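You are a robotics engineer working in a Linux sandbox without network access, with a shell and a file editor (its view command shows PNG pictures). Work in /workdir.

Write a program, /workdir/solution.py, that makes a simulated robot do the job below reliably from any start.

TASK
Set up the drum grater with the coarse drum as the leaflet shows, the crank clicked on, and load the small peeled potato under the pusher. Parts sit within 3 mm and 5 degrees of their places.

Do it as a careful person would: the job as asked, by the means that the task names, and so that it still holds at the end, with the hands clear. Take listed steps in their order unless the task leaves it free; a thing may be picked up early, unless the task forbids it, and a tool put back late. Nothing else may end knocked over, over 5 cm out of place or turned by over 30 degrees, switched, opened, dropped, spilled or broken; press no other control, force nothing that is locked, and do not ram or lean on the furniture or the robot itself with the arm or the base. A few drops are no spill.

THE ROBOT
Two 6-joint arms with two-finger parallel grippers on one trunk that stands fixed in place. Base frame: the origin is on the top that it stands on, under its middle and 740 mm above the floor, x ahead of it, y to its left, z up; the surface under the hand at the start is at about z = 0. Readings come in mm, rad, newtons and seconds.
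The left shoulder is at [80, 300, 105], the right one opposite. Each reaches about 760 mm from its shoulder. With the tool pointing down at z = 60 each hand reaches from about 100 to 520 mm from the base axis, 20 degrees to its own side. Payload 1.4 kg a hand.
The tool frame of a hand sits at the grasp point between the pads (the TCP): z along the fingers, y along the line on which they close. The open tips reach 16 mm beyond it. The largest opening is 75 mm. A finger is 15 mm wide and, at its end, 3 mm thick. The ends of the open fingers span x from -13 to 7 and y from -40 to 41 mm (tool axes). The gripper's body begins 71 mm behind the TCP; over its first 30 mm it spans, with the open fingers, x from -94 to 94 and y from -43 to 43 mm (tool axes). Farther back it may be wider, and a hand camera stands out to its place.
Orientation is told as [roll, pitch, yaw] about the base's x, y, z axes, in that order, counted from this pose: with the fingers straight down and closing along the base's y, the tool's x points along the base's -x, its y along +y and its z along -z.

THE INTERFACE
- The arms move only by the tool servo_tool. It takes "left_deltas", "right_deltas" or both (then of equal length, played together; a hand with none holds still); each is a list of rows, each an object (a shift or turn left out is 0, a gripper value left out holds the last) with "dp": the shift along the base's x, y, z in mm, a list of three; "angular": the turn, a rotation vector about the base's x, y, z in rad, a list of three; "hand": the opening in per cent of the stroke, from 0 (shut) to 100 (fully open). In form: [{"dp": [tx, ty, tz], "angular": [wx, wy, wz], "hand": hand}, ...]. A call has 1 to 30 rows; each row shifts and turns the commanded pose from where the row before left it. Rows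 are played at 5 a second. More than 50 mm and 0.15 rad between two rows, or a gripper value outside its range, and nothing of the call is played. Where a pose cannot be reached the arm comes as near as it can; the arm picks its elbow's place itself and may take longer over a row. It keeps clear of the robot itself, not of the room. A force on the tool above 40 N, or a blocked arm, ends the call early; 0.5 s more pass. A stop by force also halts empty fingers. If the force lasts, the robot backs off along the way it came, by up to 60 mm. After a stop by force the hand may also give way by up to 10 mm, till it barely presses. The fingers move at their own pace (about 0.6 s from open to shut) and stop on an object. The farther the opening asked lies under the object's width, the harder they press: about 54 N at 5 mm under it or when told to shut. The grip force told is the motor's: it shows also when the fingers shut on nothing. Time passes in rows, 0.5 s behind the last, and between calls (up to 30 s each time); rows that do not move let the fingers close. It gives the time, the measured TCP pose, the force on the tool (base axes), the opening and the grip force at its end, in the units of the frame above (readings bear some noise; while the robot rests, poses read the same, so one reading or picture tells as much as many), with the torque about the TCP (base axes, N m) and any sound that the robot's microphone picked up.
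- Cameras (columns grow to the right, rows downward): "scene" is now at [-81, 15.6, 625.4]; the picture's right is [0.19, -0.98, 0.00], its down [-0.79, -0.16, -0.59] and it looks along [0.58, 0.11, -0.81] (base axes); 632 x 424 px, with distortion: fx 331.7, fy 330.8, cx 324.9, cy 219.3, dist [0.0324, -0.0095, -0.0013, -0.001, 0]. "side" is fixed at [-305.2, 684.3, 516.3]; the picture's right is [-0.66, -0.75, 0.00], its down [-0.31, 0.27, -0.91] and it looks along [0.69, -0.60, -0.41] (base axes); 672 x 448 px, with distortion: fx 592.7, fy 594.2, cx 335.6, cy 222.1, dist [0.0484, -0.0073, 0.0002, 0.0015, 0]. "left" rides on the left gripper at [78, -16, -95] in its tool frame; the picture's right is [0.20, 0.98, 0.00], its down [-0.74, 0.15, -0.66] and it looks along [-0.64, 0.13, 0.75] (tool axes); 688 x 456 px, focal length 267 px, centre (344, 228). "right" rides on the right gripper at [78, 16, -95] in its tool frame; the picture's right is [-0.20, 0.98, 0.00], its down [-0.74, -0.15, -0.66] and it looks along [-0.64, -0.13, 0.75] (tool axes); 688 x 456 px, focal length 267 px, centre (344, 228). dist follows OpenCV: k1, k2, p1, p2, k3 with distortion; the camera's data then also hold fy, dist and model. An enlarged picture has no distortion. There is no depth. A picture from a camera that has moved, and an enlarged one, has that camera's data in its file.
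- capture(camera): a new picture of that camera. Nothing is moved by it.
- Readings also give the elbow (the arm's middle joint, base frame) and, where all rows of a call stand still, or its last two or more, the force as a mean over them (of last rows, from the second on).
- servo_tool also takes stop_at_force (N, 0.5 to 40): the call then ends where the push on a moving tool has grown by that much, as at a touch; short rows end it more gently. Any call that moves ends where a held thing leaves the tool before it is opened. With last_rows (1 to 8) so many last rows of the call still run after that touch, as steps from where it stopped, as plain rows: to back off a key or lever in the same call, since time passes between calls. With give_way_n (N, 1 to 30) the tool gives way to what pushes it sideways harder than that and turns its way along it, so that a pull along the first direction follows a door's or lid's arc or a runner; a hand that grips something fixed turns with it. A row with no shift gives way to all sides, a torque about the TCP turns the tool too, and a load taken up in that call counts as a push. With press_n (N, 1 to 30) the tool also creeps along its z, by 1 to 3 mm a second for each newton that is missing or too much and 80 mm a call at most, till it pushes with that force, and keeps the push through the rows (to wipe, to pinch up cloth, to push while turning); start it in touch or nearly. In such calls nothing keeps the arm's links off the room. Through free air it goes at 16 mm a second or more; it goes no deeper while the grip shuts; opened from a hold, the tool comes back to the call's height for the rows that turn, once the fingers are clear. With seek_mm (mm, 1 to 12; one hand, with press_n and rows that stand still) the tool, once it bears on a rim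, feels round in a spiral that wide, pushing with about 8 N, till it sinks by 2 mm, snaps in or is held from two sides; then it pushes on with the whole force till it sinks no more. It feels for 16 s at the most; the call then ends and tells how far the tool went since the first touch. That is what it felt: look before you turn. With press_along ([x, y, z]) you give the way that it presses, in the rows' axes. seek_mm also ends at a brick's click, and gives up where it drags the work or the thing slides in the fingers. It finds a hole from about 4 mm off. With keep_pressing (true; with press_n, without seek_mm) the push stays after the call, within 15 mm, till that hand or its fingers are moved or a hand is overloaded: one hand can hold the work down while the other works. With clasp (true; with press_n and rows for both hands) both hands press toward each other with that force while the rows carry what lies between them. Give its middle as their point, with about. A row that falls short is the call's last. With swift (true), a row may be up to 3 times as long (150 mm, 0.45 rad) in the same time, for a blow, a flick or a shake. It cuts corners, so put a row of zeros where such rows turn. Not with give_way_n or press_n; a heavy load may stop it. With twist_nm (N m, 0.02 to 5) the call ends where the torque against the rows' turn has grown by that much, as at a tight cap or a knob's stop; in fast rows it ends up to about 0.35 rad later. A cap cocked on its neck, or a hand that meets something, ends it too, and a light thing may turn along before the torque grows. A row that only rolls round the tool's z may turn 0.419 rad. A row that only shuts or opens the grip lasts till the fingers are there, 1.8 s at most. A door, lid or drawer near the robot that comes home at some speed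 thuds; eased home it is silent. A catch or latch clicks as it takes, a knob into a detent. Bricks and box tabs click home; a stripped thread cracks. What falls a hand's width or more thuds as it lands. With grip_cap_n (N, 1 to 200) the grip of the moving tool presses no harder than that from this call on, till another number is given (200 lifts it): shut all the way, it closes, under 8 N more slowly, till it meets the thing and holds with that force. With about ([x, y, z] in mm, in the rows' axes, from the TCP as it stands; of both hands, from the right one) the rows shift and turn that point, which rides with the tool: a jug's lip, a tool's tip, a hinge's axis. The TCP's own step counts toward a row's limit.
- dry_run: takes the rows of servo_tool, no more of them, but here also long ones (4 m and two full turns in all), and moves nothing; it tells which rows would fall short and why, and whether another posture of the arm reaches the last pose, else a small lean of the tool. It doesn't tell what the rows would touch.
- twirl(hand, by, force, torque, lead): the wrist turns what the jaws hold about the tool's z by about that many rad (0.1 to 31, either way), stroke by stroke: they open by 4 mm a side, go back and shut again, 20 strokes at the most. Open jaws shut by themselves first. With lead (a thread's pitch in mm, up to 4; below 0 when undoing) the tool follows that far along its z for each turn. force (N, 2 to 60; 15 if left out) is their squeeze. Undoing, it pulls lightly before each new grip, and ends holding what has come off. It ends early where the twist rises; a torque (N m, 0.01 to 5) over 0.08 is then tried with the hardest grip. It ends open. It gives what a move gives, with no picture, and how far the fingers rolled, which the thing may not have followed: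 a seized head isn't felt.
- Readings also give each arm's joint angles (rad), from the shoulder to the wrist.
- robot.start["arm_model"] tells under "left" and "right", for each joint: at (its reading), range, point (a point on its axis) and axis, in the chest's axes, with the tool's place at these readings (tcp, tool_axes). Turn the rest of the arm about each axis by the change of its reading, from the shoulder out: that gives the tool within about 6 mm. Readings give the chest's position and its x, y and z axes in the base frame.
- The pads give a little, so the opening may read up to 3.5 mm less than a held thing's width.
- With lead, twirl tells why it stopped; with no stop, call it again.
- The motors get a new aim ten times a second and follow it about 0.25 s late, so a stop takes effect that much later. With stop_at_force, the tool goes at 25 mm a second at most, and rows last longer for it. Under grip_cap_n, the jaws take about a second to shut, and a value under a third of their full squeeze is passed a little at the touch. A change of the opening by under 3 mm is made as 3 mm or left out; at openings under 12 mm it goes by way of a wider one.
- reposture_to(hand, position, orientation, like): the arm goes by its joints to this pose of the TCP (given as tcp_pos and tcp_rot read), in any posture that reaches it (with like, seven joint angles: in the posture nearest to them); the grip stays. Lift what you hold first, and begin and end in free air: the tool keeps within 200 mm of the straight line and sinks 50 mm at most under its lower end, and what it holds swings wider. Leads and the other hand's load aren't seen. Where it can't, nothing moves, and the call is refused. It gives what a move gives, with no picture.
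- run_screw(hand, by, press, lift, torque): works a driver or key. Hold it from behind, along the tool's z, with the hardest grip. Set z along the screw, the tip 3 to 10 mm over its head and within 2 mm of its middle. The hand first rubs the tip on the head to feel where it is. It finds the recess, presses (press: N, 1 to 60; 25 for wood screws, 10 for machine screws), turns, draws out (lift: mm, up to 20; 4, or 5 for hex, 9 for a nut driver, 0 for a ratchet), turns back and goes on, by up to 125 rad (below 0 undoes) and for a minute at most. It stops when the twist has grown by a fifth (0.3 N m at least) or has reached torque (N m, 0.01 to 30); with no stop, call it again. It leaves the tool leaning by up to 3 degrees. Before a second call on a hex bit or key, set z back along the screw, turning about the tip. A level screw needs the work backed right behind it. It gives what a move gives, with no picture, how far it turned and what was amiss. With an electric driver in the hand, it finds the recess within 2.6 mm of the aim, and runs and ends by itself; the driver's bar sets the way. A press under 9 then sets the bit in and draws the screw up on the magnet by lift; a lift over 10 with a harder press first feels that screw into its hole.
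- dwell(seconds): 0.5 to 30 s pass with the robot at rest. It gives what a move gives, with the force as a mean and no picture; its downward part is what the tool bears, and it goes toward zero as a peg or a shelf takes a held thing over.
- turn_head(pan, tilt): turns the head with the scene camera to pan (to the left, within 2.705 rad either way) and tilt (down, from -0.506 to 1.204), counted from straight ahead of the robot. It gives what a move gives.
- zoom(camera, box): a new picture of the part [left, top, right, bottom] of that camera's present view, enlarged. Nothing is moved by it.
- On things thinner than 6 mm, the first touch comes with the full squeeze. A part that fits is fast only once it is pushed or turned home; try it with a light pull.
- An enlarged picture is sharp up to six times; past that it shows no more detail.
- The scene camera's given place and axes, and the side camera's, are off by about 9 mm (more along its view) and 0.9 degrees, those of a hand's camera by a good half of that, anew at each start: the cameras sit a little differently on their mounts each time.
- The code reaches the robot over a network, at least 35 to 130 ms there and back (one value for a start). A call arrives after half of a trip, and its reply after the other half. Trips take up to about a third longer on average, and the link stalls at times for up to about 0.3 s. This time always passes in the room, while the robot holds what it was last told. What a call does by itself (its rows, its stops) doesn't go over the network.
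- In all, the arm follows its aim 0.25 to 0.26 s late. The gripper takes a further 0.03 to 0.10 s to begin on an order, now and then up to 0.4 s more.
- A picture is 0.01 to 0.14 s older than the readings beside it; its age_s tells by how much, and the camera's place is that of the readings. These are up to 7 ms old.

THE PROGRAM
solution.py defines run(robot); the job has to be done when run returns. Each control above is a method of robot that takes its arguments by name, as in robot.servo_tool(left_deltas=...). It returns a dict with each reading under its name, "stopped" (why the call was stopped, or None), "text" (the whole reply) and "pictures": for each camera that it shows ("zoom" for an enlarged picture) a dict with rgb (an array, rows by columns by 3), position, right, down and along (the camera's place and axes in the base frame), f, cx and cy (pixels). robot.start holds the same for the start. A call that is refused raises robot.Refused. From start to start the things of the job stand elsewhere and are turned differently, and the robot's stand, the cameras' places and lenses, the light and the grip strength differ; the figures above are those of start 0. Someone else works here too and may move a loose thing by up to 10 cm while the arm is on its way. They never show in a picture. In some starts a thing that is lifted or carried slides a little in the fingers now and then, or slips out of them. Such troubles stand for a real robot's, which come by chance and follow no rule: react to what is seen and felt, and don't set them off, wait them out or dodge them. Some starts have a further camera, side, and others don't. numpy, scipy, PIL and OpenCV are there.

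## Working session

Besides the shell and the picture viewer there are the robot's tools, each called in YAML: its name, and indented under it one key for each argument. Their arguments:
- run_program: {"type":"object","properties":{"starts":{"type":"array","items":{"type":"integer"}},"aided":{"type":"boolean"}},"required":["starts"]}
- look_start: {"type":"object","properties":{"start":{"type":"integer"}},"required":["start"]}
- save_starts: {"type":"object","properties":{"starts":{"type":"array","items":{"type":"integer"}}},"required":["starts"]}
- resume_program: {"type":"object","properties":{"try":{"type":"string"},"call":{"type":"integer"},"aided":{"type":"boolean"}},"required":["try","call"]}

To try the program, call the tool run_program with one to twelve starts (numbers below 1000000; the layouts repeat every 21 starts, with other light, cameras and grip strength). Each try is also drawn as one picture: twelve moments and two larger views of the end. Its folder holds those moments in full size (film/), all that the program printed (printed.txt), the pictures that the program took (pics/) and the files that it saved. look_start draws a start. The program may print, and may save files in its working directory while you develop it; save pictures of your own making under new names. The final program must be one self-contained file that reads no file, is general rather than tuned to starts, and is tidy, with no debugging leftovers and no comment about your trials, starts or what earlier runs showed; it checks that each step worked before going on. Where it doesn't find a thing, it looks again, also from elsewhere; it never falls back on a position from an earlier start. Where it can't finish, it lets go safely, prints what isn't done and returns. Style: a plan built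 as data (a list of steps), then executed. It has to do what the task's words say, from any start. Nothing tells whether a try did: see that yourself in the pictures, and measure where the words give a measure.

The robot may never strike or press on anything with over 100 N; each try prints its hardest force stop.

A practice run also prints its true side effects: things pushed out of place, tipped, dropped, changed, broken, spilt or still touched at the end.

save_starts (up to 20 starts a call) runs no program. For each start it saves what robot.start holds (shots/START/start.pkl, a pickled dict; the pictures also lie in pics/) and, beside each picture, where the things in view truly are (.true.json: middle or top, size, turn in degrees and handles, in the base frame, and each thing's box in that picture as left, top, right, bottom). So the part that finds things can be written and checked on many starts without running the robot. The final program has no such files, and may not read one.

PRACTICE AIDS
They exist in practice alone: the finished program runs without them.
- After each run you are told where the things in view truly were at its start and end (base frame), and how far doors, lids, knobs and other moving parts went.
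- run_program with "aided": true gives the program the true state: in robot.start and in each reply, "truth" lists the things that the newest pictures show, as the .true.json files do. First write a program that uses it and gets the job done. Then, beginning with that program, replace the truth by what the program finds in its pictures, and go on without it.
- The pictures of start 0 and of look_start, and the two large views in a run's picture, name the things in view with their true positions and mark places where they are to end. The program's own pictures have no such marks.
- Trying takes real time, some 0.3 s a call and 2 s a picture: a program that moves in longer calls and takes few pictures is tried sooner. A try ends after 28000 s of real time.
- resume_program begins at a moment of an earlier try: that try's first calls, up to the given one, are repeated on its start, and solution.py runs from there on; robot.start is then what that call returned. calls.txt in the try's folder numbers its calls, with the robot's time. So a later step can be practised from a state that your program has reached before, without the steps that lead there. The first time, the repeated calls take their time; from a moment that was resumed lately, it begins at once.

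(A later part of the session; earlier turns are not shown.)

```bash
cd /workdir; cat src/h_sight.py
```

```text
# ----------------------------------------------------------------------------
# Finding things and keeping track of them
# ----------------------------------------------------------------------------

HEAD_AIM = {'pan': -0.1, 'tilt': 0.95}
CELL = 100.0
CELLS = [at(x, y) for x in np.arange(50, 651, CELL) for y in np.arange(-600, 601, CELL)]
SPOTS = np.array([[at(x, y, 15) for y in range(-600, 601, 30)] for x in range(40, 521, 30)])
FLAT = ('board', 'leaflet', 'base')
TOPS = {'board': 10.0, 'base': 14.5}
PARTS = ('fine drum', 'housing', 'bowl', 'drum', 'pusher', 'potato', 'crank', 'pin')
LYING = slack((3.5, 3.5, 1.8), 3)    # of a part that the head alone has seen
# Turns after which a part looks much the same, and how far apart lines have to lie to tell (mm).
LOOK_ALIKE = {'housing': (turn(math.pi * Z), 2.2), 'pusher': (turn(math.pi / 2 * Z), 1.3)}
# A thing's telling colour, the least of it that shows (square mm), and the least support for a find.
SIGNS = {'board': ('wood', 9000, 0.3), 'leaflet': ('black', 300, 0.3), 'base': ('green', 4500, 0.4),
         'drum': ('red', 300, 0.4), 'fine drum': ('yellow', 300, 0.4), 'pusher': ('green', 1200, 0.4),
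         'potato': ('potato', 300, 0.4), 'crank': ('green', 250, 0.4), 'pin': ('red', 80, 0.4),
         'housing': ('cream', 3000, 0.35), 'bowl': ('steel', 3000, 0.4)}


def root_of(covariance):
    values, vectors = np.linalg.eigh(covariance)
    return vectors * np.sqrt(np.where(values > 1e-10, values, 0))


def widened(S, more):
    return root_of(S @ S.T + more @ more.T)


def loosened(thing, more, about=None):
    """A thing's slack and more, with turns about a point of its parent's frame; turns that don't show are left out."""
    more = more.copy()
    if about is not None:
        more[:3] += np.cross(more[3:].T, thing.local[:3, 3] - about).T
    S = widened(thing.slack, more)
    if thing.name in ROUND:
        axis = thing.local[:3, :3] @ ROUND[thing.name]
        S[3:] -= (np.eye(3) if thing.name == 'potato' else np.outer(axis, axis)) @ S[3:]
    return S


def loosen(thing, more, about=None):
    thing.slack = loosened(thing, more, about)


def reseat(thing, memory=0.0, along=0.5):
    """Draws what is believed of a seated part back into its seat's play, keeping a share of the rest."""
    seat, T = SEATS[thing.name], in_line(thing)
    if thing.name == 'bowl':
        thing.local, thing.slack = pose(at(*thing.local[:2, 3], seat.local[2, 3])), level_slack(1.5, 0)
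        return
    thing.local, thing.slack = nudged(T, memory * step_to(T, thing.local)), memory * thing.slack
    way, fresh = np.abs(seat.way), math.sqrt(1 - memory ** 2)
    swing = way * along * (thing.name == 'crank')
    loosen(thing, slack(along * way + fresh * seat.play * (1 - way), fresh * 1.2 + swing))


def age(thing, along=0.5):
    """Lets a thing have shifted a little since it was last seen."""
    if on_seat(thing):
        reseat(thing, 0.5, along)
    else:
        loosen(thing, level_slack(0.7, 0.4) if thing.name in FLAT else slack((0.5, 0.5, 0.3), 0.5))


def astray(thing):
    """The slack for a thing that is not just where it was: slid in the fingers, along its seat, or on the table."""
    if on_seat(thing):
        return loosened(thing, slack(1.5 + 5 * np.abs(SEATS[thing.name].way), 4))
    if thing.parent:
        return loosened(thing, slack((8, 2, 8), (5, 14, 5)), at())
    return loosened(thing, level_slack(10, 7) if thing.name in FLAT else slack((11, 11, 2), (4, 4, 13)))


def stitch(whole, tiles, size):
    """One picture, size times as large, from enlarged tiles of different brightness."""
    wanted = cv2.resize(whole.rgb, None, fx=size, fy=size).astype(np.float32)
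    total, weight = np.zeros_like(wanted), np.full(wanted.shape[:2], 1e-6, np.float32)
    middle = size * (whole.middle + 0.5)
    for tile in tiles:
        k, rgb = size * whole.f / tile['f'], np.asarray(tile['rgb'], np.float32)
        M = np.column_stack([k * np.eye(2), middle - 0.5 - k * (np.array([tile['cx'], tile['cy']]) - 0.5)])
        fade = np.minimum(cv2.distanceTransform(np.pad(np.ones(rgb.shape[:2], np.uint8), 1), cv2.DIST_C, 3), 40)
        fade = cv2.warpAffine(fade[1:-1, 1:-1] - 1, M, weight.shape[::-1])
        rgb = cv2.warpAffine(rgb, M, weight.shape[::-1])
        a, b = wanted[fade > 0][::37, 1], rgb[fade > 0][::37, 1]
        plain = (np.maximum(a, b) < 240) & (np.minimum(a, b) > 30)
        total += rgb * fade[..., None] * (np.median(a[plain] / b[plain]) if plain.any() else 1)
        weight += fade
    rgb = np.clip(total / weight[..., None], 0, 255).astype(np.uint8)
    return {'rgb': rgb, 'f': size * whole.f, 'cx': middle[0], 'cy': middle[1]}


class Sight:
    """What is known of where things are, and the looks that keep it true."""

    def __init__(self, body):
        self.body, self.robot, self.arms = body, body.robot, list(body.arms.values())
        self.things, self.whole, self.view, self.cradles, self.refuted, self.before = [], {}, None, {}, [], {}
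        self.unseen = np.ones(SPOTS.shape[:2])
        self.body.note(self.robot.turn_head(**HEAD_AIM))
        self.head = Frame('scene', camera_pose(self.robot.capture(camera='scene')['pictures']['scene']))
        self.head.slack = slack(9, 0.9)
        self.plates = [Frame(side + ' plate', pose(column(side) * [1, 1, 0]), SHAPES['plate']) for side in SIDE]
        for arm in self.arms:
            self.whole[arm.camera] = View(arm.camera, self.robot.capture(camera=arm.side)['pictures'][arm.side])
            arm.camera.slack = slack((5.5, 3, 5.5), 0.35)

    def get(self, name):
        return next((thing for thing in self.things if thing.name == name), None)

    def __getitem__(self, name):
        if not self.get(name):
            raise Trouble('the %s is not to be seen' % name)
        return self.get(name)

    def scenery(self):
        return [*self.things, *self.plates, *(f for arm in self.arms for f in (arm.hand, arm.links))]

    def level(self, spot):
        """The height of the table, board or base under a spot."""
        return max([TOPS[t.name] for t in self.things
                    if t.name in TOPS and t.shape.height_over(apply(inv(t.T), [at(*spot[:2], 5)]))[0] < 0], default=0.0)

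    def note_cradle(self, thing):
        """A part that lies on a board as it was laid out has its cradle under it."""
        rise = thing.T[2, 0]
        is_laid_out = 0.2 < rise < 0.5 or thing.name == 'drum' and rise < 0.1
        boards = sorted((t for t in self.things if t.name == 'board'), key=lambda t: gap(t.T, thing.T)[0])
        if thing.name in CRADLES and thing.name not in self.before and boards and is_laid_out:
            place = inv(boards[0].T) @ pose(thing.T[:3, 3] * (1, 1, 0), rot(yaw_of(thing.T) * Z))
            if self.level(thing.centre):
                self.cradles[thing.name] = Frame('cradle', place, CRADLES[thing.name], boards[0])

    def note_pick(self, thing):
        """Keeps how the table looked before a part was picked up, and where in the picture the part lay."""
        self.before[thing.name] = self.view.shades, self.view.project(apply(thing.T, thing.shape.corners))

    def changes(self, name, view):
        """Where a part may be that has been picked up: where it lay, or where the head's view has changed since."""
        if name not in self.before or view.camera is not self.head:
            return np.ones(view.size[::-1], np.float32)
        before, pixels = self.before[name]
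        now = view.shades - np.median(view.shades - before, (0, 1))
        mask = np.float32(np.maximum(cv2.erode(before, None) - now, now - cv2.dilate(before, None)).max(-1) > 0.05)
        cv2.fillConvexPoly(mask, cv2.convexHull(np.int32(pixels / 3)), 1)
        return cv2.resize(cv2.erode(cv2.dilate(mask, None, iterations=7), None, iterations=4), tuple(view.size))

    def panorama(self, camera, size):
        """All that a camera sees, size times as sharp."""
        whole = self.whole[camera] = View(camera, self.robot.capture(camera=camera.name)['pictures'][camera.name])
        tile = whole.size // size + (10, 7)
        corners = [(whole.size - tile) * (i, j) // (size - 1) for j in range(size) for i in range(size)]
        tiles = [self.robot.zoom(camera=camera.name, box=[*c.tolist(), *(c + tile).tolist()]) for c in corners]
        return View(camera, stitch(whole, [t['pictures']['zoom'] for t in tiles], size), whole.white)

    def coverage(self, camera, T, screens):
        """How well a camera at this pose sees the table round each of SPOTS, from 0 to 1."""
        whole, local = self.whole[camera], apply(inv(T), SPOTS)
        shown = (local[..., 2] > 15) & whole.inside(whole.pixels(local))
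        shown[shown] = ~hidden_by(screens, T[:3, 3], SPOTS[shown])
        return cv2.blur(shown.astype(np.float32), (3, 3)) ** 3

    def guesses(self, thing, view, ups, unclaimed, changed):
        """The poses in which a thing's lines best match the view where enough of its colour is, the best first."""
        shape, area, sums, found = thing.shape, SIGNS[thing.name][1], cv2.integral(unclaimed), []
        carried = [t for t in self.things if thing in t.lineage()]
        for cell in (c for c in CELLS if thing.name == 'leaflet' or c[0] < 600):
            spot = cell if thing.name in FLAT else cell + self.level(cell) * Z
            middle = spot + shape.half.min() * Z
            scale = view.f / np.linalg.norm(middle - view.camera.T[:3, 3])
            pixel, reach = view.project(middle), (shape.radius + 0.4 * CELL) * scale
            (x0, y0), (x1, y1) = np.clip([pixel - reach, pixel + reach], 0, view.size).astype(int)
            if sums[y1, x1] - sums[y0, x1] - sums[y1, x0] + sums[y0, x0] < area * scale ** 2:
                continue
            shrink = int(np.clip(shape.radius * scale / 16, 2, 6))
            maps = view.search_maps(shrink)
            if not changed.all():
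                weight = cv2.resize(changed, maps[0].shape[::-1])
                maps = [layer * weight for layer in maps]
            corners = view.project(middle + 0.55 * CELL * np.array([X + Y, X - Y]))
            reach = np.ceil(np.abs(corners - pixel).max(0) / shrink).astype(int)
            for up in ups:
                for yaw in self.headings(thing, up):
                    thing.local = resting(shape, up, spot, yaw)
                    trace = Trace(view, thing, carried, 110)
                    if len(trace) > 20:
                        index, layers, offsets, weights = template(trace, shrink)
                        score = match_template(maps, layers, (trace.pixels[index] + offsets + 0.5) / shrink - 0.5,
                                               weights, -reach, 2 * reach + 1)
                        best = np.unravel_index(score.argmax(), score.shape)
                        there = pixel + shrink * (best[::-1] - reach)
                        rise = 0 if thing.name in FLAT else self.level(view.on_level(there, middle[2])) - spot[2]
                        place = view.on_level(there, middle[2] + rise)
                        found.append((score[best], shifted(thing.local, place - middle)))
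        return [T for _, T in sorted(found, key=lambda item: -item[0])]

    @staticmethod
    def headings(thing, up):
        if thing.name == 'leaflet':
            return np.arange(-12, 13, 4) * DEG
        if thing.name == 'board':
            return np.arange(0, 180, 6) * DEG
        if thing.name == 'potato' or abs(up @ ROUND.get(thing.name, at())) > 0.9:
            return [0.0]
        return np.arange(0, 360, 8 if thing.name == 'base' else 12) * DEG

    @staticmethod
    def claimed(view, things, sought):
        """Where these things may show the colour of the one sought; a tall one may cover a leaflet's foot."""
        mask, colour = np.zeros(view.size[::-1], np.uint8), SIGNS[sought][0]
        for thing in things:
            foot = at(43, 0, 85) * (thing.name == 'leaflet' and sought in ('pusher', 'drum'))
            for solid in thing.shape.solids if colour != 'cream' else ():
                corners = solid.corners + (solid.corners[:, 2:] < 50) * foot
                if COLOURS[solid.colour] == colour or thing.name == 'leaflet':
                    cv2.fillConvexPoly(mask, cv2.convexHull(view.project(apply(thing.T, corners)).astype(np.int32)), 1)
        return mask

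    def spill(self, thing, view, unclaimed):
        """How much of a thing's telling colour shows close round it, for the area that it covers."""
        if thing.name in (*FLAT, 'housing', 'bowl'):
            return 0.0
        own = self.claimed(view, [thing], thing.name)
        scale = view.f / np.linalg.norm(thing.centre - view.camera.T[:3, 3])
        inner, outer = (cv2.dilate(own, np.ones((2 * int(mm * scale) + 3,) * 2, np.uint8)) for mm in (1.5, 20))
        return min(float(unclaimed[outer > inner].sum()) / max(np.count_nonzero(own), 1), 0.25)

    def overlap(self, thing, among=None):
        """How deep a thing lies in the others; one that has fallen may have pushed a leaflet back."""
        points = apply(thing.T, np.vstack([thing.shape.skin(20), *(s.centre for s in thing.shape.solids)]))
        yielding = FLAT[:1 + (thing.name in self.before)]
        others = [o for o in [*(among or self.scenery()), TRUNK] if o is not thing and o.name not in yielding]
        if thing.name in FLAT:
            return max([2 * thing.shape.half[1] - 30 - np.linalg.norm(o.centre - thing.centre)
                        for o in self.things if o.name == thing.name], default=0)
        return -min(o.shape.height_over(apply(inv(o.T), points)).min() for o in others)

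    def refute(self, thing, T):
        """Gives up a pose of a loose part; it is taken again only where it shows plainly."""
        self.refuted.append((thing.name, T))
        self.forget(thing)

    def is_refuted(self, thing):
        return any(name == thing.name and gap(T, U)[0] < 12 and gap(T, U)[1] < 0.3
                   for name, U in self.refuted for T in variants(name, thing.T))

    def finds(self, thing, view, ups, is_leaning, unclaimed, changed):
        """A few poses in which a thing shows in the view with these directions up: their worth, support and pose."""
        is_flat, tilt, tried = thing.name in FLAT, 10 if is_leaning else 6, []
        for T in self.guesses(thing, view, ups, unclaimed, changed):
            thing.local = T
            if any(gap(T, U)[0] < 15 and gap(T, U)[1] < 0.35 for U in tried) or self.overlap(thing) > 14:
                continue
            tried.append(T)
            play = level_slack(10, 5) if is_flat else slack((6, 6, 2), (tilt, tilt, 7))
            fit = Fit({thing: play, self.head: self.head.slack * is_flat}, self.scenery())
            if fit.lock(view, thing, SIGNS[thing.name][2]) and self.overlap(thing) < 8:
                trace = Trace(view, thing, self.scenery())
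                support = fit.support[view, thing] * min(1, 0.2 + len(trace) / trace.unhidden)
                worth = support * sample(changed, trace.pixels).mean() - 0.12 * self.is_refuted(thing)
                if is_leaning:
                    worth -= 0.05 if self.overlap(thing, [*self.things, *self.cradles.values()]) > -10 else 0.22
                if worth > SIGNS[thing.name][2]:
                    yield worth - self.spill(thing, view, unclaimed), support, thing.local
            fit.set(0 * fit.u)
            if len(tried) == 8:
                break

    def search(self, thing, view):
        """Looks all over the view for a thing, in its usual poses first, and adds it to those known."""
        (colour, _, needed), before, found = SIGNS[thing.name], thing.local, []
        changed = self.changes(thing.name, view)
        others = [t for t in self.things if t.name != 'leaflet' or changed.all()]
        unclaimed = view.colours[COLOURS.index(colour)] * (1 - self.claimed(view, others, thing.name)) * changed
        for ups, is_leaning in [*((ups, False) for ups in RESTS[thing.name]), (leanings(thing.name), True)]:
            if all(worth < needed + 0.2 for worth, *_ in found):
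                found += self.finds(thing, view, ups, is_leaning, unclaimed, changed)
        _, thing.support, thing.local = max(found, key=lambda find: find[0], default=(0, thing.support, before))
        if found:
            thing.slack = level_slack(12, 2) if thing.name in FLAT else LYING
            self.things.append(thing)
            self.turns_out_otherwise(thing, [view])
        return bool(found)

    def keep(self, fit):
        """Stores what a fit has told of each frame."""
        covariance = np.linalg.inv(fit.information)
        for f, (_, S, part) in fit.free.items():
            f.slack = root_of(S @ covariance[part, part] @ S.T)
        for arm in self.arms:
            if arm.hand in fit.free:
                _, S, part = fit.free[arm.hand]
                arm.learn(S, fit.u[part], covariance[part, part])

    def calibrate(self, view):
        """Finds where the head's camera truly sits, from the arms' plates and the flat things."""
        flat = [t for t in self.things if t.name in FLAT]
        fit = Fit({self.head: self.head.slack, **{t: t.slack for t in flat},
                   **{p: level_slack(0.5, 0.2) for p in self.plates}}, self.scenery())
        for thing in flat + self.plates:
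            fit.lock(view, thing, 0.25)
        fit.finish()
        self.keep(fit)

    def survey(self):
        """Finds again, in a new panorama from the head, all that has been lost or moved."""
        self.view = None
        view = self.view = self.panorama(self.head, 3)
        for thing in sorted(self.things, key=lambda t: len(t.lineage())):
            if thing in self.things and thing.name != 'leaflet' and not self.confirm(thing, view):
                if thing.name not in FLAT:
                    self.forget(thing)
                else:
                    self.things.remove(thing)
                    if not self.search(thing, view):
                        self.things.append(thing)
        for name in FLAT + PARTS:
            if name == PARTS[0] and np.abs(self.head.slack).max() > 5:
                self.calibrate(view)
            for _ in range(sum(t.name == name for t in self.things), 1 + (name in FLAT[:2])):
                if not self.is_seated(name, view) and not self.search(Frame(name, shape=SHAPES[name]), view):
                    break
        for thing in self.things:
            if thing.name in PARTS and not thing.parent:
                self.ground(thing)
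        view.maps.clear()
        unseen = 1 - 0.85 * self.coverage(self.head, self.head.T, self.scenery())
        self.unseen = np.minimum(self.unseen, unseen) if self.missing() else np.ones_like(unseen)

    def missing(self):
        return [name for name in ('base', *SEATS) if not self.get(name)]

    def seek(self, camera):
        """Looks for the missing parts in all that a hand's camera sees."""
        view = self.panorama(camera, 2)
        known = [t for t in self.things if t.name not in ROUGHNESS]
        fit, _ = match([{f: f.slack for f in (camera.parent, *known)}], self.scenery(), [view], [], known)
        self.keep(fit)
        LOG.append(' '.join('%s%d' % (t.name[:3], 100 * s) for (_, t), s in fit.support.items()))  # DEV
        for name in self.missing():
            self.search(Frame(name, shape=SHAPES[name]), view)
        self.unseen *= 1 - 0.85 * self.coverage(camera, camera.T, self.scenery())

    def ground(self, thing):
        """Moves a loose part along the head's line of sight, on which it is least well known, till it rests."""
        sight = self.head.T[:3, 3] - thing.centre
        for sinking in (4, 0, 0, 0):
            points = apply(thing.T, np.vstack([thing.shape.corners, thing.shape.skin(6)]))
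            height = min(points[:, 2].min(), *(t.shape.height_over(apply(inv(t.T), points)).min()
                                               for t in self.things if t.name in TOPS))
            thing.local = shifted(thing.local, -np.clip(height, -5, sinking) * sight / sight[2])

    def confirm(self, thing, view):
        """Whether a thing is about where it is taken to be, or too much hidden to tell."""
        trace = Trace(view, thing, self.scenery())
        if on_seat(thing) and thing.name == 'potato':
            return not self.is_on('pusher') or self.holds_pusher_up()
        if len(trace) < 0.4 * trace.unhidden and not on_seat(thing) or any(arm.held is thing for arm in self.arms):
            return True
        before, is_loose = thing.T, not on_seat(thing) and thing.name not in FLAT
        if on_seat(thing):
            age(thing, 1.5)
        elif not is_loose:
            loosen(thing, level_slack(2, 1.5))
        fit = Fit({thing: slack((3, 3, 0.5), (1, 1, 3)) if is_loose else thing.slack}, self.scenery())
        fit.lock(view, thing, SIGNS[thing.name][2] if on_seat(thing) else max(0.3, 0.78 * thing.support))
        if not is_loose:
            self.keep(fit)
        elif gap(before, thing.T)[0] < 3:
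            thing.local = before
        else:
            thing.slack = LYING
        LOG.append('%s%d' % (thing.name[:3], 100 * fit.support.get((view, thing), 0)))  # DEV
        return bool(fit.pairs)

    def is_seated(self, name, view):
        """Whether a lost part is on its way into its seat; if so, it is known again."""
        seat = SEATS.get(name)
        parent = seat and self.get(seat.on)
        if not parent or parent.name != 'base' and not on_seat(parent):
            return False
        thing, finds = Frame(name, seat.local, SHAPES[name], parent), []
        if name == 'potato':
            finds = [(1, thing.local, thing.slack)] * (self.holds_pusher_up() or self.shows_potato(view))
        else:
            turns = [turn(a * DEG * X) for a in range(-48, 97, 16)] if name == 'crank' else [np.eye(4)]
            for short, T in itertools.product(np.arange(-16 * (name == 'pusher'), seat.touch - 3, 12), turns):
                thing.local, thing.slack = shifted(seat.local @ T, -short * seat.way), np.zeros((6, 6))
                reseat(thing, 0, 5)
                fit = Fit({thing: thing.slack}, self.scenery())
                if fit.lock(view, thing, SIGNS[name][2]):
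                    self.keep(fit)
                    finds.append((fit.support[view, thing], thing.local, thing.slack))
        if finds:
            _, thing.local, thing.slack = max(finds, key=lambda find: find[0])
            self.things.append(thing)
            LOG.append('seated %s %.2f' % (name, _))  # DEV
        return bool(finds)

    def is_on(self, name):
        return bool(self.get(name)) and on_seat(self[name])

    def holds_pusher_up(self):
        return self.is_on('pusher') and bool(miss(self['pusher'])[0] > -10)

    def shows_potato(self, view):
        """Whether a hand's view down the hopper shows the potato, which is darker and more yellow in there."""
        pixels = view.project(apply(self['housing'].T, np.vstack([circle(at(z=124), r) for r in (4, 8, 12)])))
        share = np.max([sample(view.colours[COLOURS.index(c)], pixels) for c in ('potato', 'yellow', 'wood')], 0).mean()
        LOG.append('hopper %.2f' % share)  # DEV
        return view.camera is not self.head and bool(share > 0.4)

    def forget(self, thing):
        self.things = [t for t in self.things if thing not in t.lineage()]

    def is_bare(self, spot, radius):
        """Whether the last panorama shows nothing but table or board round a spot."""
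        pixels = self.view.project(np.vstack([circle(spot, r, Z, 90) for r in np.arange(4, radius, 2.0)]))
        slope = np.hypot(*(sample(s, pixels) for s in self.view.slopes)).max(-1)
        return self.view.inside(pixels).all() and (slope > 6).mean() < 0.004

    def close_up(self, camera, things):
        """An enlarged picture of as much of the things as a camera sees, or None."""
        whole, margin = self.whole[camera], 9 if camera is self.head else 28
        pixels = np.vstack([Trace(whole, thing, self.scenery(), 120).pixels for thing in things])
        if len(pixels) < 16:
            return None
        low, high = pixels.min(0) - margin, pixels.max(0) + margin
        size = np.clip(((high - low) / whole.size).max(), 1 / 6, 1) * whole.size
        corner = np.clip((low + high - size) / 2, 0, whole.size - size)
        box = np.concatenate([corner, corner + size]).astype(int).tolist()
        return View(camera, self.robot.zoom(camera=camera.name, box=box)['pictures']['zoom'], whole.white)

    def look(self, things, cameras, around=(), wide=False):
        """Takes pictures of things and mends all poses by them; things around them help where they show.

        A thing has to be found by one camera at least, and a single one by the last, unless it is hidden from that.
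        """
        views = [self.close_up(c, [*things, *around] if wide and c is not self.head else things) for c in cameras]
        views = [view for view in views if view]
        frames = dict.fromkeys(f for thing in [*things, *around, *cameras] for f in thing.lineage())
        for f in frames:
            if f.shape in SHAPES.values():
                age(f)
        slacks, before = {f: f.slack for f in frames}, {thing: thing.T for thing in things}
        wider = {**slacks, **{f: astray(f) for f in (*things, *(t.lineage()[-1] for t in things if on_seat(t)))}}
        wider.update({arm.hand: widened(arm.hand.slack, slack(5, 1)) for arm in self.arms if arm.hand in frames})
        fit, wanted = match([slacks, wider], self.scenery(), views, things, around)
        self.keep(fit)
        for view, thing in wanted:
            is_needed = view.camera is cameras[-1] and len(things) == 1
            if not any(t is thing and (v is view or not is_needed) for v, t in fit.pairs):
                if thing.name in PARTS and not thing.parent:
                    self.refute(thing, before[thing])
                raise Trouble('the %s is not where it was' % thing.name)
        for thing in things:
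            if not on_seat(thing) and self.turns_out_otherwise(thing, [view for view, t in fit.pairs if t is thing]):
                raise Trouble('the %s is turned otherwise than it seemed' % thing.name)

    def calibrate_hands(self):
        """Finds where the hands' cameras truly sit, from the fingers at a few openings."""
        fits = {arm: Fit({arm.camera: arm.camera.slack}, []) for arm in self.arms}
        for opening in (STROKE, 40, 12):
            self.body.fingers(self.arms, opening)
            for arm, fit in fits.items():
                fingers = Frame('fingers', shape=Shape(*finger_solids(round(arm.opening, 1))), parent=arm.hand)
                fit.lock(self.close_up(arm.camera, [fingers]), fingers)
        for fit in fits.values():
            fit.finish()
            self.keep(fit)

    def turns_out_otherwise(self, thing, views):
        """Whether the lines that tell a thing from its look-alike pose speak for that pose; if so, it is turned."""
        if thing.name not in LOOK_ALIKE or not views:
            return False
        (change, apart), start, poses, traces, shown = LOOK_ALIKE[thing.name], thing.local, [], [], [0, 0]
        for thing.local in (start, start @ change):
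            trial = Fit({thing: slack(2, 1.5)}, self.scenery())
            trial.polish([(view, thing) for view in views], trial.u, trial.information, (3, 1.6, 1))
            poses.append(thing.local)
            traces.append([Trace(view, thing, self.scenery(), 600) for view in views])
        for k in (0, 1):
            for own, other in zip(traces[k], traces[1 - k]):
                if len(own) and len(other):
                    own.find_edges(4)
                    near = np.exp(-0.5 * (own.offsets / np.maximum(1.2, 0.4 * own.scale)[:, None]) ** 2)
                    telling = cdist(own.pixels, other.pixels).min(1) > np.maximum(3, apart * own.scale)
                    shown[k] += (own.good * near).max(1)[telling].sum()
        is_better = shown[1] > 1.4 * shown[0] + 6
        LOG.append('alike %d:%d' % tuple(shown))  # DEV
        thing.local = poses[1] if is_better else start
        return is_better
```

```bash
cd /workdir; cat src/j_job.py | sed -n 1,330p
```

```text
# ----------------------------------------------------------------------------
# Skills
# ----------------------------------------------------------------------------

# Postures that keep the right arm out of the head's view; the second bares what the first hides.
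PARKED = np.array([[-1.65, -0.1, 1.55, 1.3, 0, 0], [-2.35, 0.25, 1.25, 1.4, 0, 0]])
WAITING = np.array([-0.95, -0.3, 1.45, 1.35, 0, 0])    # with a part in the hand, over the table
SQUEEZE = {'potato': 5}
POTATO_MIDDLE = 43.7            # a wider grip spans the potato's length, which is to lie along the hopper's
EMPTY = 1.2                     # shut fingers that hold nothing read less than this
BASE_YAW = -90 * DEG            # the drum's side to the left, the crank's to the right, the pin's to the robot
BASE_REACH = (285, 320)         # how far ahead both hands get at all sides of the grater
SLIDING = slack((3, 1.2, 3), (2.5, 5, 2.5))
# Where a part is offered, try after try, beside the place at which its seat is seen.
PECKS = [(0, 0), (0, 0), (1.4, 0), (-1.4, 0), (0, 1.4), (0, -1.4), (1.8, 1.8), (-1.8, -1.8), (1.8, -1.8), (-1.8, 1.8)]


class Job:
    def __init__(self, robot):
        self.body = Body(robot)
        self.sight, self.arms = Sight(self.body), self.body.arms
        self.grips, self.exits, self.watchers = {}, {}, []
        self.origins, self.goes, self.is_clicked = [], 0, False

    # Moving about

    def obstacles(self, arm, *apart):
        other = self.arms[OTHER[arm.side]]
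        things = [*self.sight.things, *self.sight.cradles.values(), *FEET, TRUNK, other.hand, other.links]
        return [t for t in things if t is not arm.held and t not in apart]

    def travel(self, arm, q):
        path = Space(arm, self.obstacles(arm)).route(arm.q, q)
        if path is None:
            raise Trouble('the %s arm finds no free way' % arm.side)
        for posture in path:
            self.body.play({arm: arm.along_joints(posture)})

    def park(self, *arms, posture=0):
        for arm in arms:
            q = (WAITING if arm.held else PARKED[posture]) * (-SIDE[arm.side], 1, 1, 1, 1, 1)
            if np.abs(q - arm.q).max() > 0.1:
                self.travel(arm, q)

    def unfold(self):
        """Raises both hands clear of whatever lies under them, and swings them aside."""
        paths = {}
        for arm in self.arms.values():
            H = arm.hand.T
            across = np.cross(Z, unit((H[:3, 3] - column(arm.side)) * [1, 1, 0]))
            if H[2, 3] < 200:
                paths[arm] = arm.along_line(nudged(H, np.concatenate([(220 - H[2, 3]) * Z, -0.45 * across])), 14)
        if paths:
            self.body.play(paths)
        self.body.play({arm: arm.along_joints(PARKED[0] * (-SIDE[side], 1, 1, 1, 1, 1))
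                        for side, arm in self.arms.items()})
        self.sight.calibrate_hands()

    def tidy_up(self):
        """Frees both hands from whatever they were at, and parks them; a part that is well held stays in its hand."""
        self.watchers = []
        for arm in sorted(self.arms.values(), key=lambda a: a.held is None):
            if arm.held:
                self.withdraw(arm)
            if arm in self.grips and not arm.held:
                self.body.relax(arm)
                self.body.fingers([arm], self.grips.pop(arm).opening, 20)
            self.leave(arm)
        for arm in sorted(self.arms.values(), key=lambda a: a.held is not None):
            self.park(arm)
        for arm in self.arms.values():
            if arm.held and (self.goes > 1 or not succeeds(self.check_hold, arm)):
                succeeds(self.set_aside, arm)

    def take_stock(self):
        """Looks over the whole table; while a part is missing, again with the arms elsewhere, then from the hands."""
        self.tidy_up()
        self.sight.survey()
        if self.sight.missing():
            self.park(*self.arms.values(), posture=1)
            self.sight.survey()
        if 'potato' in self.sight.missing() and self.is_on('crank') and not self.is_on('pusher'):
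            succeeds(self.peek)
        for _ in range(4):
            self.park(*self.arms.values())
            if self.sight.missing():
                succeeds(self.look_about)
        self.park(*self.arms.values())
        self.is_clicked = self.is_clicked and self.is_on('crank')

    # Looking

    def see(self, things, arm):
        """Looks at things from a hand and from the head, and makes sure that they are where they were."""
        around = [t for t in self.sight.things if t not in things
                  and (t.name in ('board', 'base') or on_seat(t) and t.name != 'potato')]
        arms = [*self.watchers, arm]
        cameras = [self.sight.head, *(a.camera for a in arms)]
        if any(np.linalg.norm(a.hand.slack[:3], 2) > 5 for a in arms):
            self.sight.look(things, cameras, around, wide=True)
        self.sight.look(things, cameras, around)

    def vantages(self, arm, spot, slopes, *more_obstacles):
        """Free postures in which a hand's camera looks past its fingers at a spot, downward by these many degrees."""
        eyes = np.array([frame(spot, rot(a * DEG * Z) @ rot(b * DEG * Y) @ X, Z) @ turn(c * DEG * Z) @ pose(-back * Z)
                         for a in range(0, 360, 15) for b in slopes for c in range(0, 360, 30) for back in (210, 280)])
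        glances = np.array([turn(np.array(angles) * DEG) for angles in ((-22, 0, 0), (-8, 35, 0), (-8, -35, 0))])
        q, room = inverse(arm.side, (eyes[:, None] @ glances).reshape(-1, 4, 4) @ inv(arm.camera.local))
        q = q[room > 0.25]
        q = q[::len(q) // 500 + 1]
        return q[Space(arm, [*self.obstacles(arm), *more_obstacles]).clearance(q) > 35] if len(q) else q

    def look_about(self):
        """Searches with a free hand's camera where the table has been seen least well."""
        def news(arm, q):
            screens = [t for t in self.sight.scenery() if t not in (arm.hand, arm.links)] + arm.ghost(q)[:1]
            shown = self.sight.coverage(arm.camera, forward(arm.side, q) @ arm.camera.local, screens)
            return (shown * self.sight.unseen ** 2).sum()

        choices = []
        for arm in filter(lambda a: not a.held, self.arms.values()):
            q, room = inverse(arm.side, forward(arm.side, Space.random.uniform(Q_LOW, Q_HIGH, (150000, 6))))
            eyes = forward(arm.side, q) @ arm.camera.local
            is_over = (np.abs(eyes[:, :3, 3] - (280, 0, 400)) < (200, 450, 70)).all(1) & (eyes[:, 2, 2] < -0.75)
            q = q[is_over & (room > 0.2)][:300]
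            choices += [(arm, posture) for posture in q[Space(arm, self.obstacles(arm)).clearance(q) > 40]]
        arm, q = max(choices, key=lambda choice: news(*choice))
        LOG.append('news %.1f of %d' % (news(arm, q), len(choices)))  # DEV
        self.travel(arm, q)
        self.sight.seek(arm.camera)

    def peek(self):
        """Looks for the potato down the hopper with a hand's camera, for the head sees too little of it."""
        housing = self.sight['housing']
        mouth = apply(housing.T, at(z=156))
        choices = [(arm, q) for arm in self.arms.values() for q in self.vantages(arm, mouth, (75, 85))
                   if not hidden_by(arm.ghost(q)[:1], apply(forward(arm.side, q), arm.camera.local[:3, 3]),
                                    circle(mouth, 35, Z, 8)).any()]
        arm, q = min(choices, key=lambda choice: np.linalg.norm(choice[1] - choice[0].q))
        self.travel(arm, q)
        self.see([housing], arm)
        self.sight.is_seated('potato', self.sight.close_up(arm.camera, [housing]))

    def watch(self, arm, end):
        """Brings the idle hand to where its camera sees from the side how a held part meets its seat."""
        idle, thing, seat = self.arms[OTHER[arm.side]], arm.held, SEATS[arm.held.name]
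        parent, head = self.sight[seat.on], self.sight.head.T[:3, 3]
        mouth = apply(parent.T, apply(seat.local, seat.lead) - seat.touch * seat.way)
        q = self.vantages(idle, mouth, (0, 15, 30, 45), *arm.ghost(arm.solve(end)))
        marks = np.vstack([apply(t.T, t.shape.skin(12)) for t in (thing, parent)])
        marks = marks[np.argsort(np.linalg.norm(marks - mouth, axis=1))[:70]]
        screens = [t for t in self.sight.scenery() if t not in (thing, parent, idle.hand, idle.links)]

        def worth(posture):
            eye = apply(forward(idle.side, posture), idle.camera.local[:3, 3])
            own = idle.ghost(posture)
            shown = 1 - hidden_by(screens + own[:1], eye, marks).mean() - hidden_by(own, head, marks).mean()
            aside = np.linalg.norm(np.cross(unit(eye - mouth), unit(head - mouth)))
            return shown * aside ** 2 - 0.0005 * np.linalg.norm(eye - mouth) - 0.03 * np.linalg.norm(posture - idle.q)

        best = max(q, key=worth, default=None)
        LOG.append('watch %.2f of %d' % (worth(best) if len(q) else 0, len(q)))  # DEV
        if len(q) and worth(best) > 0.15 and succeeds(self.travel, idle, best):
            self.watchers = [idle]

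    def check_hold(self, arm, *others):
        """Looks how the part lies in the fingers, for it may have slid."""
        loosen(arm.held, SLIDING, at())
        self.see([arm.held, *others], arm)

    # Handling

    def reach(self, arm, thing, grip, within=1.6):
        """Brings the fingers to their places on a thing, by eye."""
        self.body.fingers([arm], grip.opening, 20)
        expected = thing.centre
        arm.tried.append(thing.T @ grip.local)
        self.travel(arm, arm.solve(thing.T @ grip.local @ pose(-grip.back * Z)))
        self.grips[arm], self.exits[arm] = grip, [arm.hand.T]
        self.see([thing], arm)
        surprise = np.linalg.norm(thing.centre - expected)
        if surprise > 22:
            raise Trouble('the %s lies otherwise than it seemed' % thing.name)
        fingers, rest = (clearance(apply(thing.T @ grip.local, skin), self.obstacles(arm, thing), 0)
                         for skin in hand_skin(arm.side, int(grip.opening)))
        if fingers < -3.5 or rest < 1.5 + 0.3 * min(surprise, 12):
            raise Trouble('the %s hand has no room at the %s' % (arm.side, thing.name))
        spare = 0
        for back in (grip.back - 12, 0, 0):
            T = thing.T @ grip.local @ pose(-back * Z)
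            if gap(arm.hand.T, T @ pose(-spare * Z))[0] < within:
                break
            if self.body.settle(arm, T @ pose(-spare * Z)) > 2.2 and not back:
                spare = 1.5
                self.body.line(arm, arm.hand.T @ pose(-6 * Z), 3)
                if self.body.settle(arm, T @ pose(-spare * Z)) > 5:
                    raise Trouble('the %s hand is held off the %s' % (arm.side, thing.name))
            self.see([thing], arm)
        arm.tried.pop()

    def close_on(self, arm, thing, grip, force):
        self.body.fingers([arm], 0, force)
        LOG.append('opening %.1f' % arm.opening)  # DEV
        leeway = 11 if arm.tried else 5
        if not max(grip.width - leeway, EMPTY) < arm.opening < min(grip.width + leeway, grip.opening - 2):
            arm.tried.append(arm.hand.T)
            raise Trouble('the fingers did not close on the %s' % thing.name)

    def pick(self, arm, thing, grip, may_return=True):
        self.reach(arm, thing, grip)
        self.close_on(arm, thing, grip, SQUEEZE.get(thing.name, 200))
        self.sight.note_pick(thing)
        self.origins, self.goes, self.exits[arm] = [thing.T] * may_return, 0, [shifted(arm.hand.T, LIFT * Z)]
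        thing.attach(arm.hand)
        thing.slack, arm.held = slack(2, 8) * (not may_return), thing
        self.leave(arm)
        self.check_hold(arm)

    def leave(self, arm):
        """Takes a hand out into free air by the way that it came."""
        for T in self.exits.pop(arm, ()):
            self.body.line(arm, T, 5, partly=True)

    def let_go(self, arm, parent=None):
        thing, arm.held = arm.held, None
        if thing:
            thing.attach(parent)
            thing.slack = np.zeros((6, 6))
            loosen(thing, slack(2, 2.5))
        self.exits[arm] = [arm.hand.T @ pose(-self.grips[arm].back * Z)]
        self.body.relax(arm)
        self.body.fingers([arm], self.grips.pop(arm).opening, 20)
        self.leave(arm)

    def as_held(self, arm):
        return self.grips[arm]._replace(local=inv(arm.held.local))

    def hand_over(self, giver, posture, grip):
        """Holds a part out, and has the other hand take it."""
        thing, taker = giver.held, self.arms[OTHER[giver.side]]
        self.travel(giver, posture)
        self.check_hold(giver)
        self.watchers = [giver]
        self.reach(taker, thing, grip)
        self.close_on(taker, thing, grip, SQUEEZE.get(thing.name, 200))
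        self.watchers, self.exits[taker], taker.held = [], [], thing
        self.let_go(giver, taker.hand)
        self.park(giver)
        self.check_hold(taker)

    def put_down(self, arm, T):
        """Sets the held part down at T; if it cannot be seen in the fingers, the hand feels its way from higher up."""
        thing = arm.held
        self.travel(arm, arm.solve(shifted(T, LIFT * Z) @ inv(thing.local)))
        height = 7 if succeeds(self.check_hold, arm) else 30
        self.exits[arm] = [arm.hand.T]
        self.body.settle(arm, shifted(T, height * Z) @ inv(thing.local))
        lead = apply(thing.local, thing.shape.centre)
        self.body.advance(arm, shifted(T, -6 * Z) @ inv(thing.local), -Z, lead, lambda left: 2, lambda left: 0.5)
        self.let_go(arm)
        self.sight.forget(thing)
        self.park(arm)

    def withdraw(self, arm):
        """Draws the held part back into free air, unless it has left the fingers or sticks on its seat."""
        thing = arm.held
        self.body.fingers([arm], 0, SQUEEZE.get(thing.name, 200))
        LOG.append('opening %.1f' % arm.opening)  # DEV
        if arm.opening < EMPTY:
            arm.held, arm.tried = None, []
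            return self.sight.forget(thing)
        for T in self.exits.pop(arm, ()):
            way = unit(T[:3, 3] - arm.hand.T[:3, 3])
            if self.body.advance(arm, T, way, at(), lambda left: 8, lambda left: 0.3) > 12:
                self.let_go(arm)
                return self.sight.forget(thing)

    def set_aside(self, arm):
        """Sets the held part down: where it was, else steadily on a free spot, else there as it hangs in the hand."""
        thing, spots = arm.held, self.free_spots(arm.held)
        corners = np.vstack([apply(thing.local, thing.shape.corners), finger_skin(round(arm.opening)) + 3 * Z])
        hanging = np.array([pose(spot + corners[:, 2].max() * Z, rot(yaw * DEG * Z) @ TOOL_DOWN) @ thing.local
                            for spot in spots for yaw in range(0, 360, 30)])
        steady, obstacles = rest_poses(thing.name, spots).reshape(-1, 4, 4), self.obstacles(arm)
        choices = [(variants(thing.name, T), 0) for T in self.origins]
        for poses, price in choices + [(poses, crowding(thing.name, poses, obstacles)) for poses in (steady, hanging)]:
            cost = price + prospects(arm, thing.name, [self.as_held(arm)], poses, LIFT * Z, obstacles, 0.2)[:, 0]
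            if np.isfinite(cost.min()):
                return self.put_down(arm, poses[cost.argmin()])
        raise Trouble('there is no place to set the %s down' % thing.name)

    def free_spots(self, thing):
        """A few places, far apart, where a thing can be set down: first with room for it to lie, then to stand."""
        half, spots = np.sort(thing.shape.half), []
        others = [t for t in (*self.sight.things, *FEET, TRUNK) if t is not thing and t.name != 'board']
        grid = [at(x, y) for x in range(110, 440, 25) for y in range(-480, 481, 25)]
        grid = np.array([spot + self.sight.level(spot) * Z for spot in grid])
        room = np.min([t.shape.height_over(apply(inv(t.T), grid + 15 * Z), 200) for t in others], 0)
        order = np.argsort(-np.minimum(room, 120) + 0.1 * np.abs(grid[:, 1]))
        for radius in (np.linalg.norm(half[1:]) + 8, np.linalg.norm(half[:2]) + 8):
            for spot in grid[order[room[order] > radius]]:
                is_new = len(spots) < 5 and all(np.linalg.norm(spot - s) > 130 for s in spots)
                spots += [spot] * bool(is_new and self.sight.is_bare(spot, radius))
        homes = [apply(T, thing.shape.centre) for T in (self.origins if thing.parent else [thing.T])]
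        return spots + [at(*p[:2], self.sight.level(p)) for p in homes if thing.name not in CRADLES or not spots]

    def itinerary(self, thing, strict):
        moving = [f for arm in self.arms.values() for f in (arm.hand, arm.links)]
        obstacles = {arm: self.obstacles(arm, thing, *moving) for arm in self.arms.values()}
        return Itinerary(thing, self.sight[SEATS[thing.name].on].T, obstacles, lambda: self.free_spots(thing), strict)

    def take_up(self, thing):
        """Picks a part up by the grip that best leads to its seat: with less room to spare, or anyhow, if need be."""
        self.sight.note_cradle(thing)
        for strict in (1.0, 0.6, 0.2):
            cost, arm, grip, start = self.itinerary(thing, strict).first_grip()
            if np.isfinite(cost):
                thing.attach(None, start)
                return self.pick(arm, thing, grip)
        blocker = self.blocker(thing)
        self.take_anyhow(blocker or thing)
        if blocker:
            self.free_hands()

    def take_anyhow(self, thing):
        self.sight.note_cradle(thing)
        ways = functools.partial(grips, thing.name, with_odd=True)
        arm, grip = self.approach(thing, ways, variants(thing.name, thing.T), LIFT * Z, levels=(0.3, GRAZING))
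        self.pick(arm, thing, grip, may_return=False)
```

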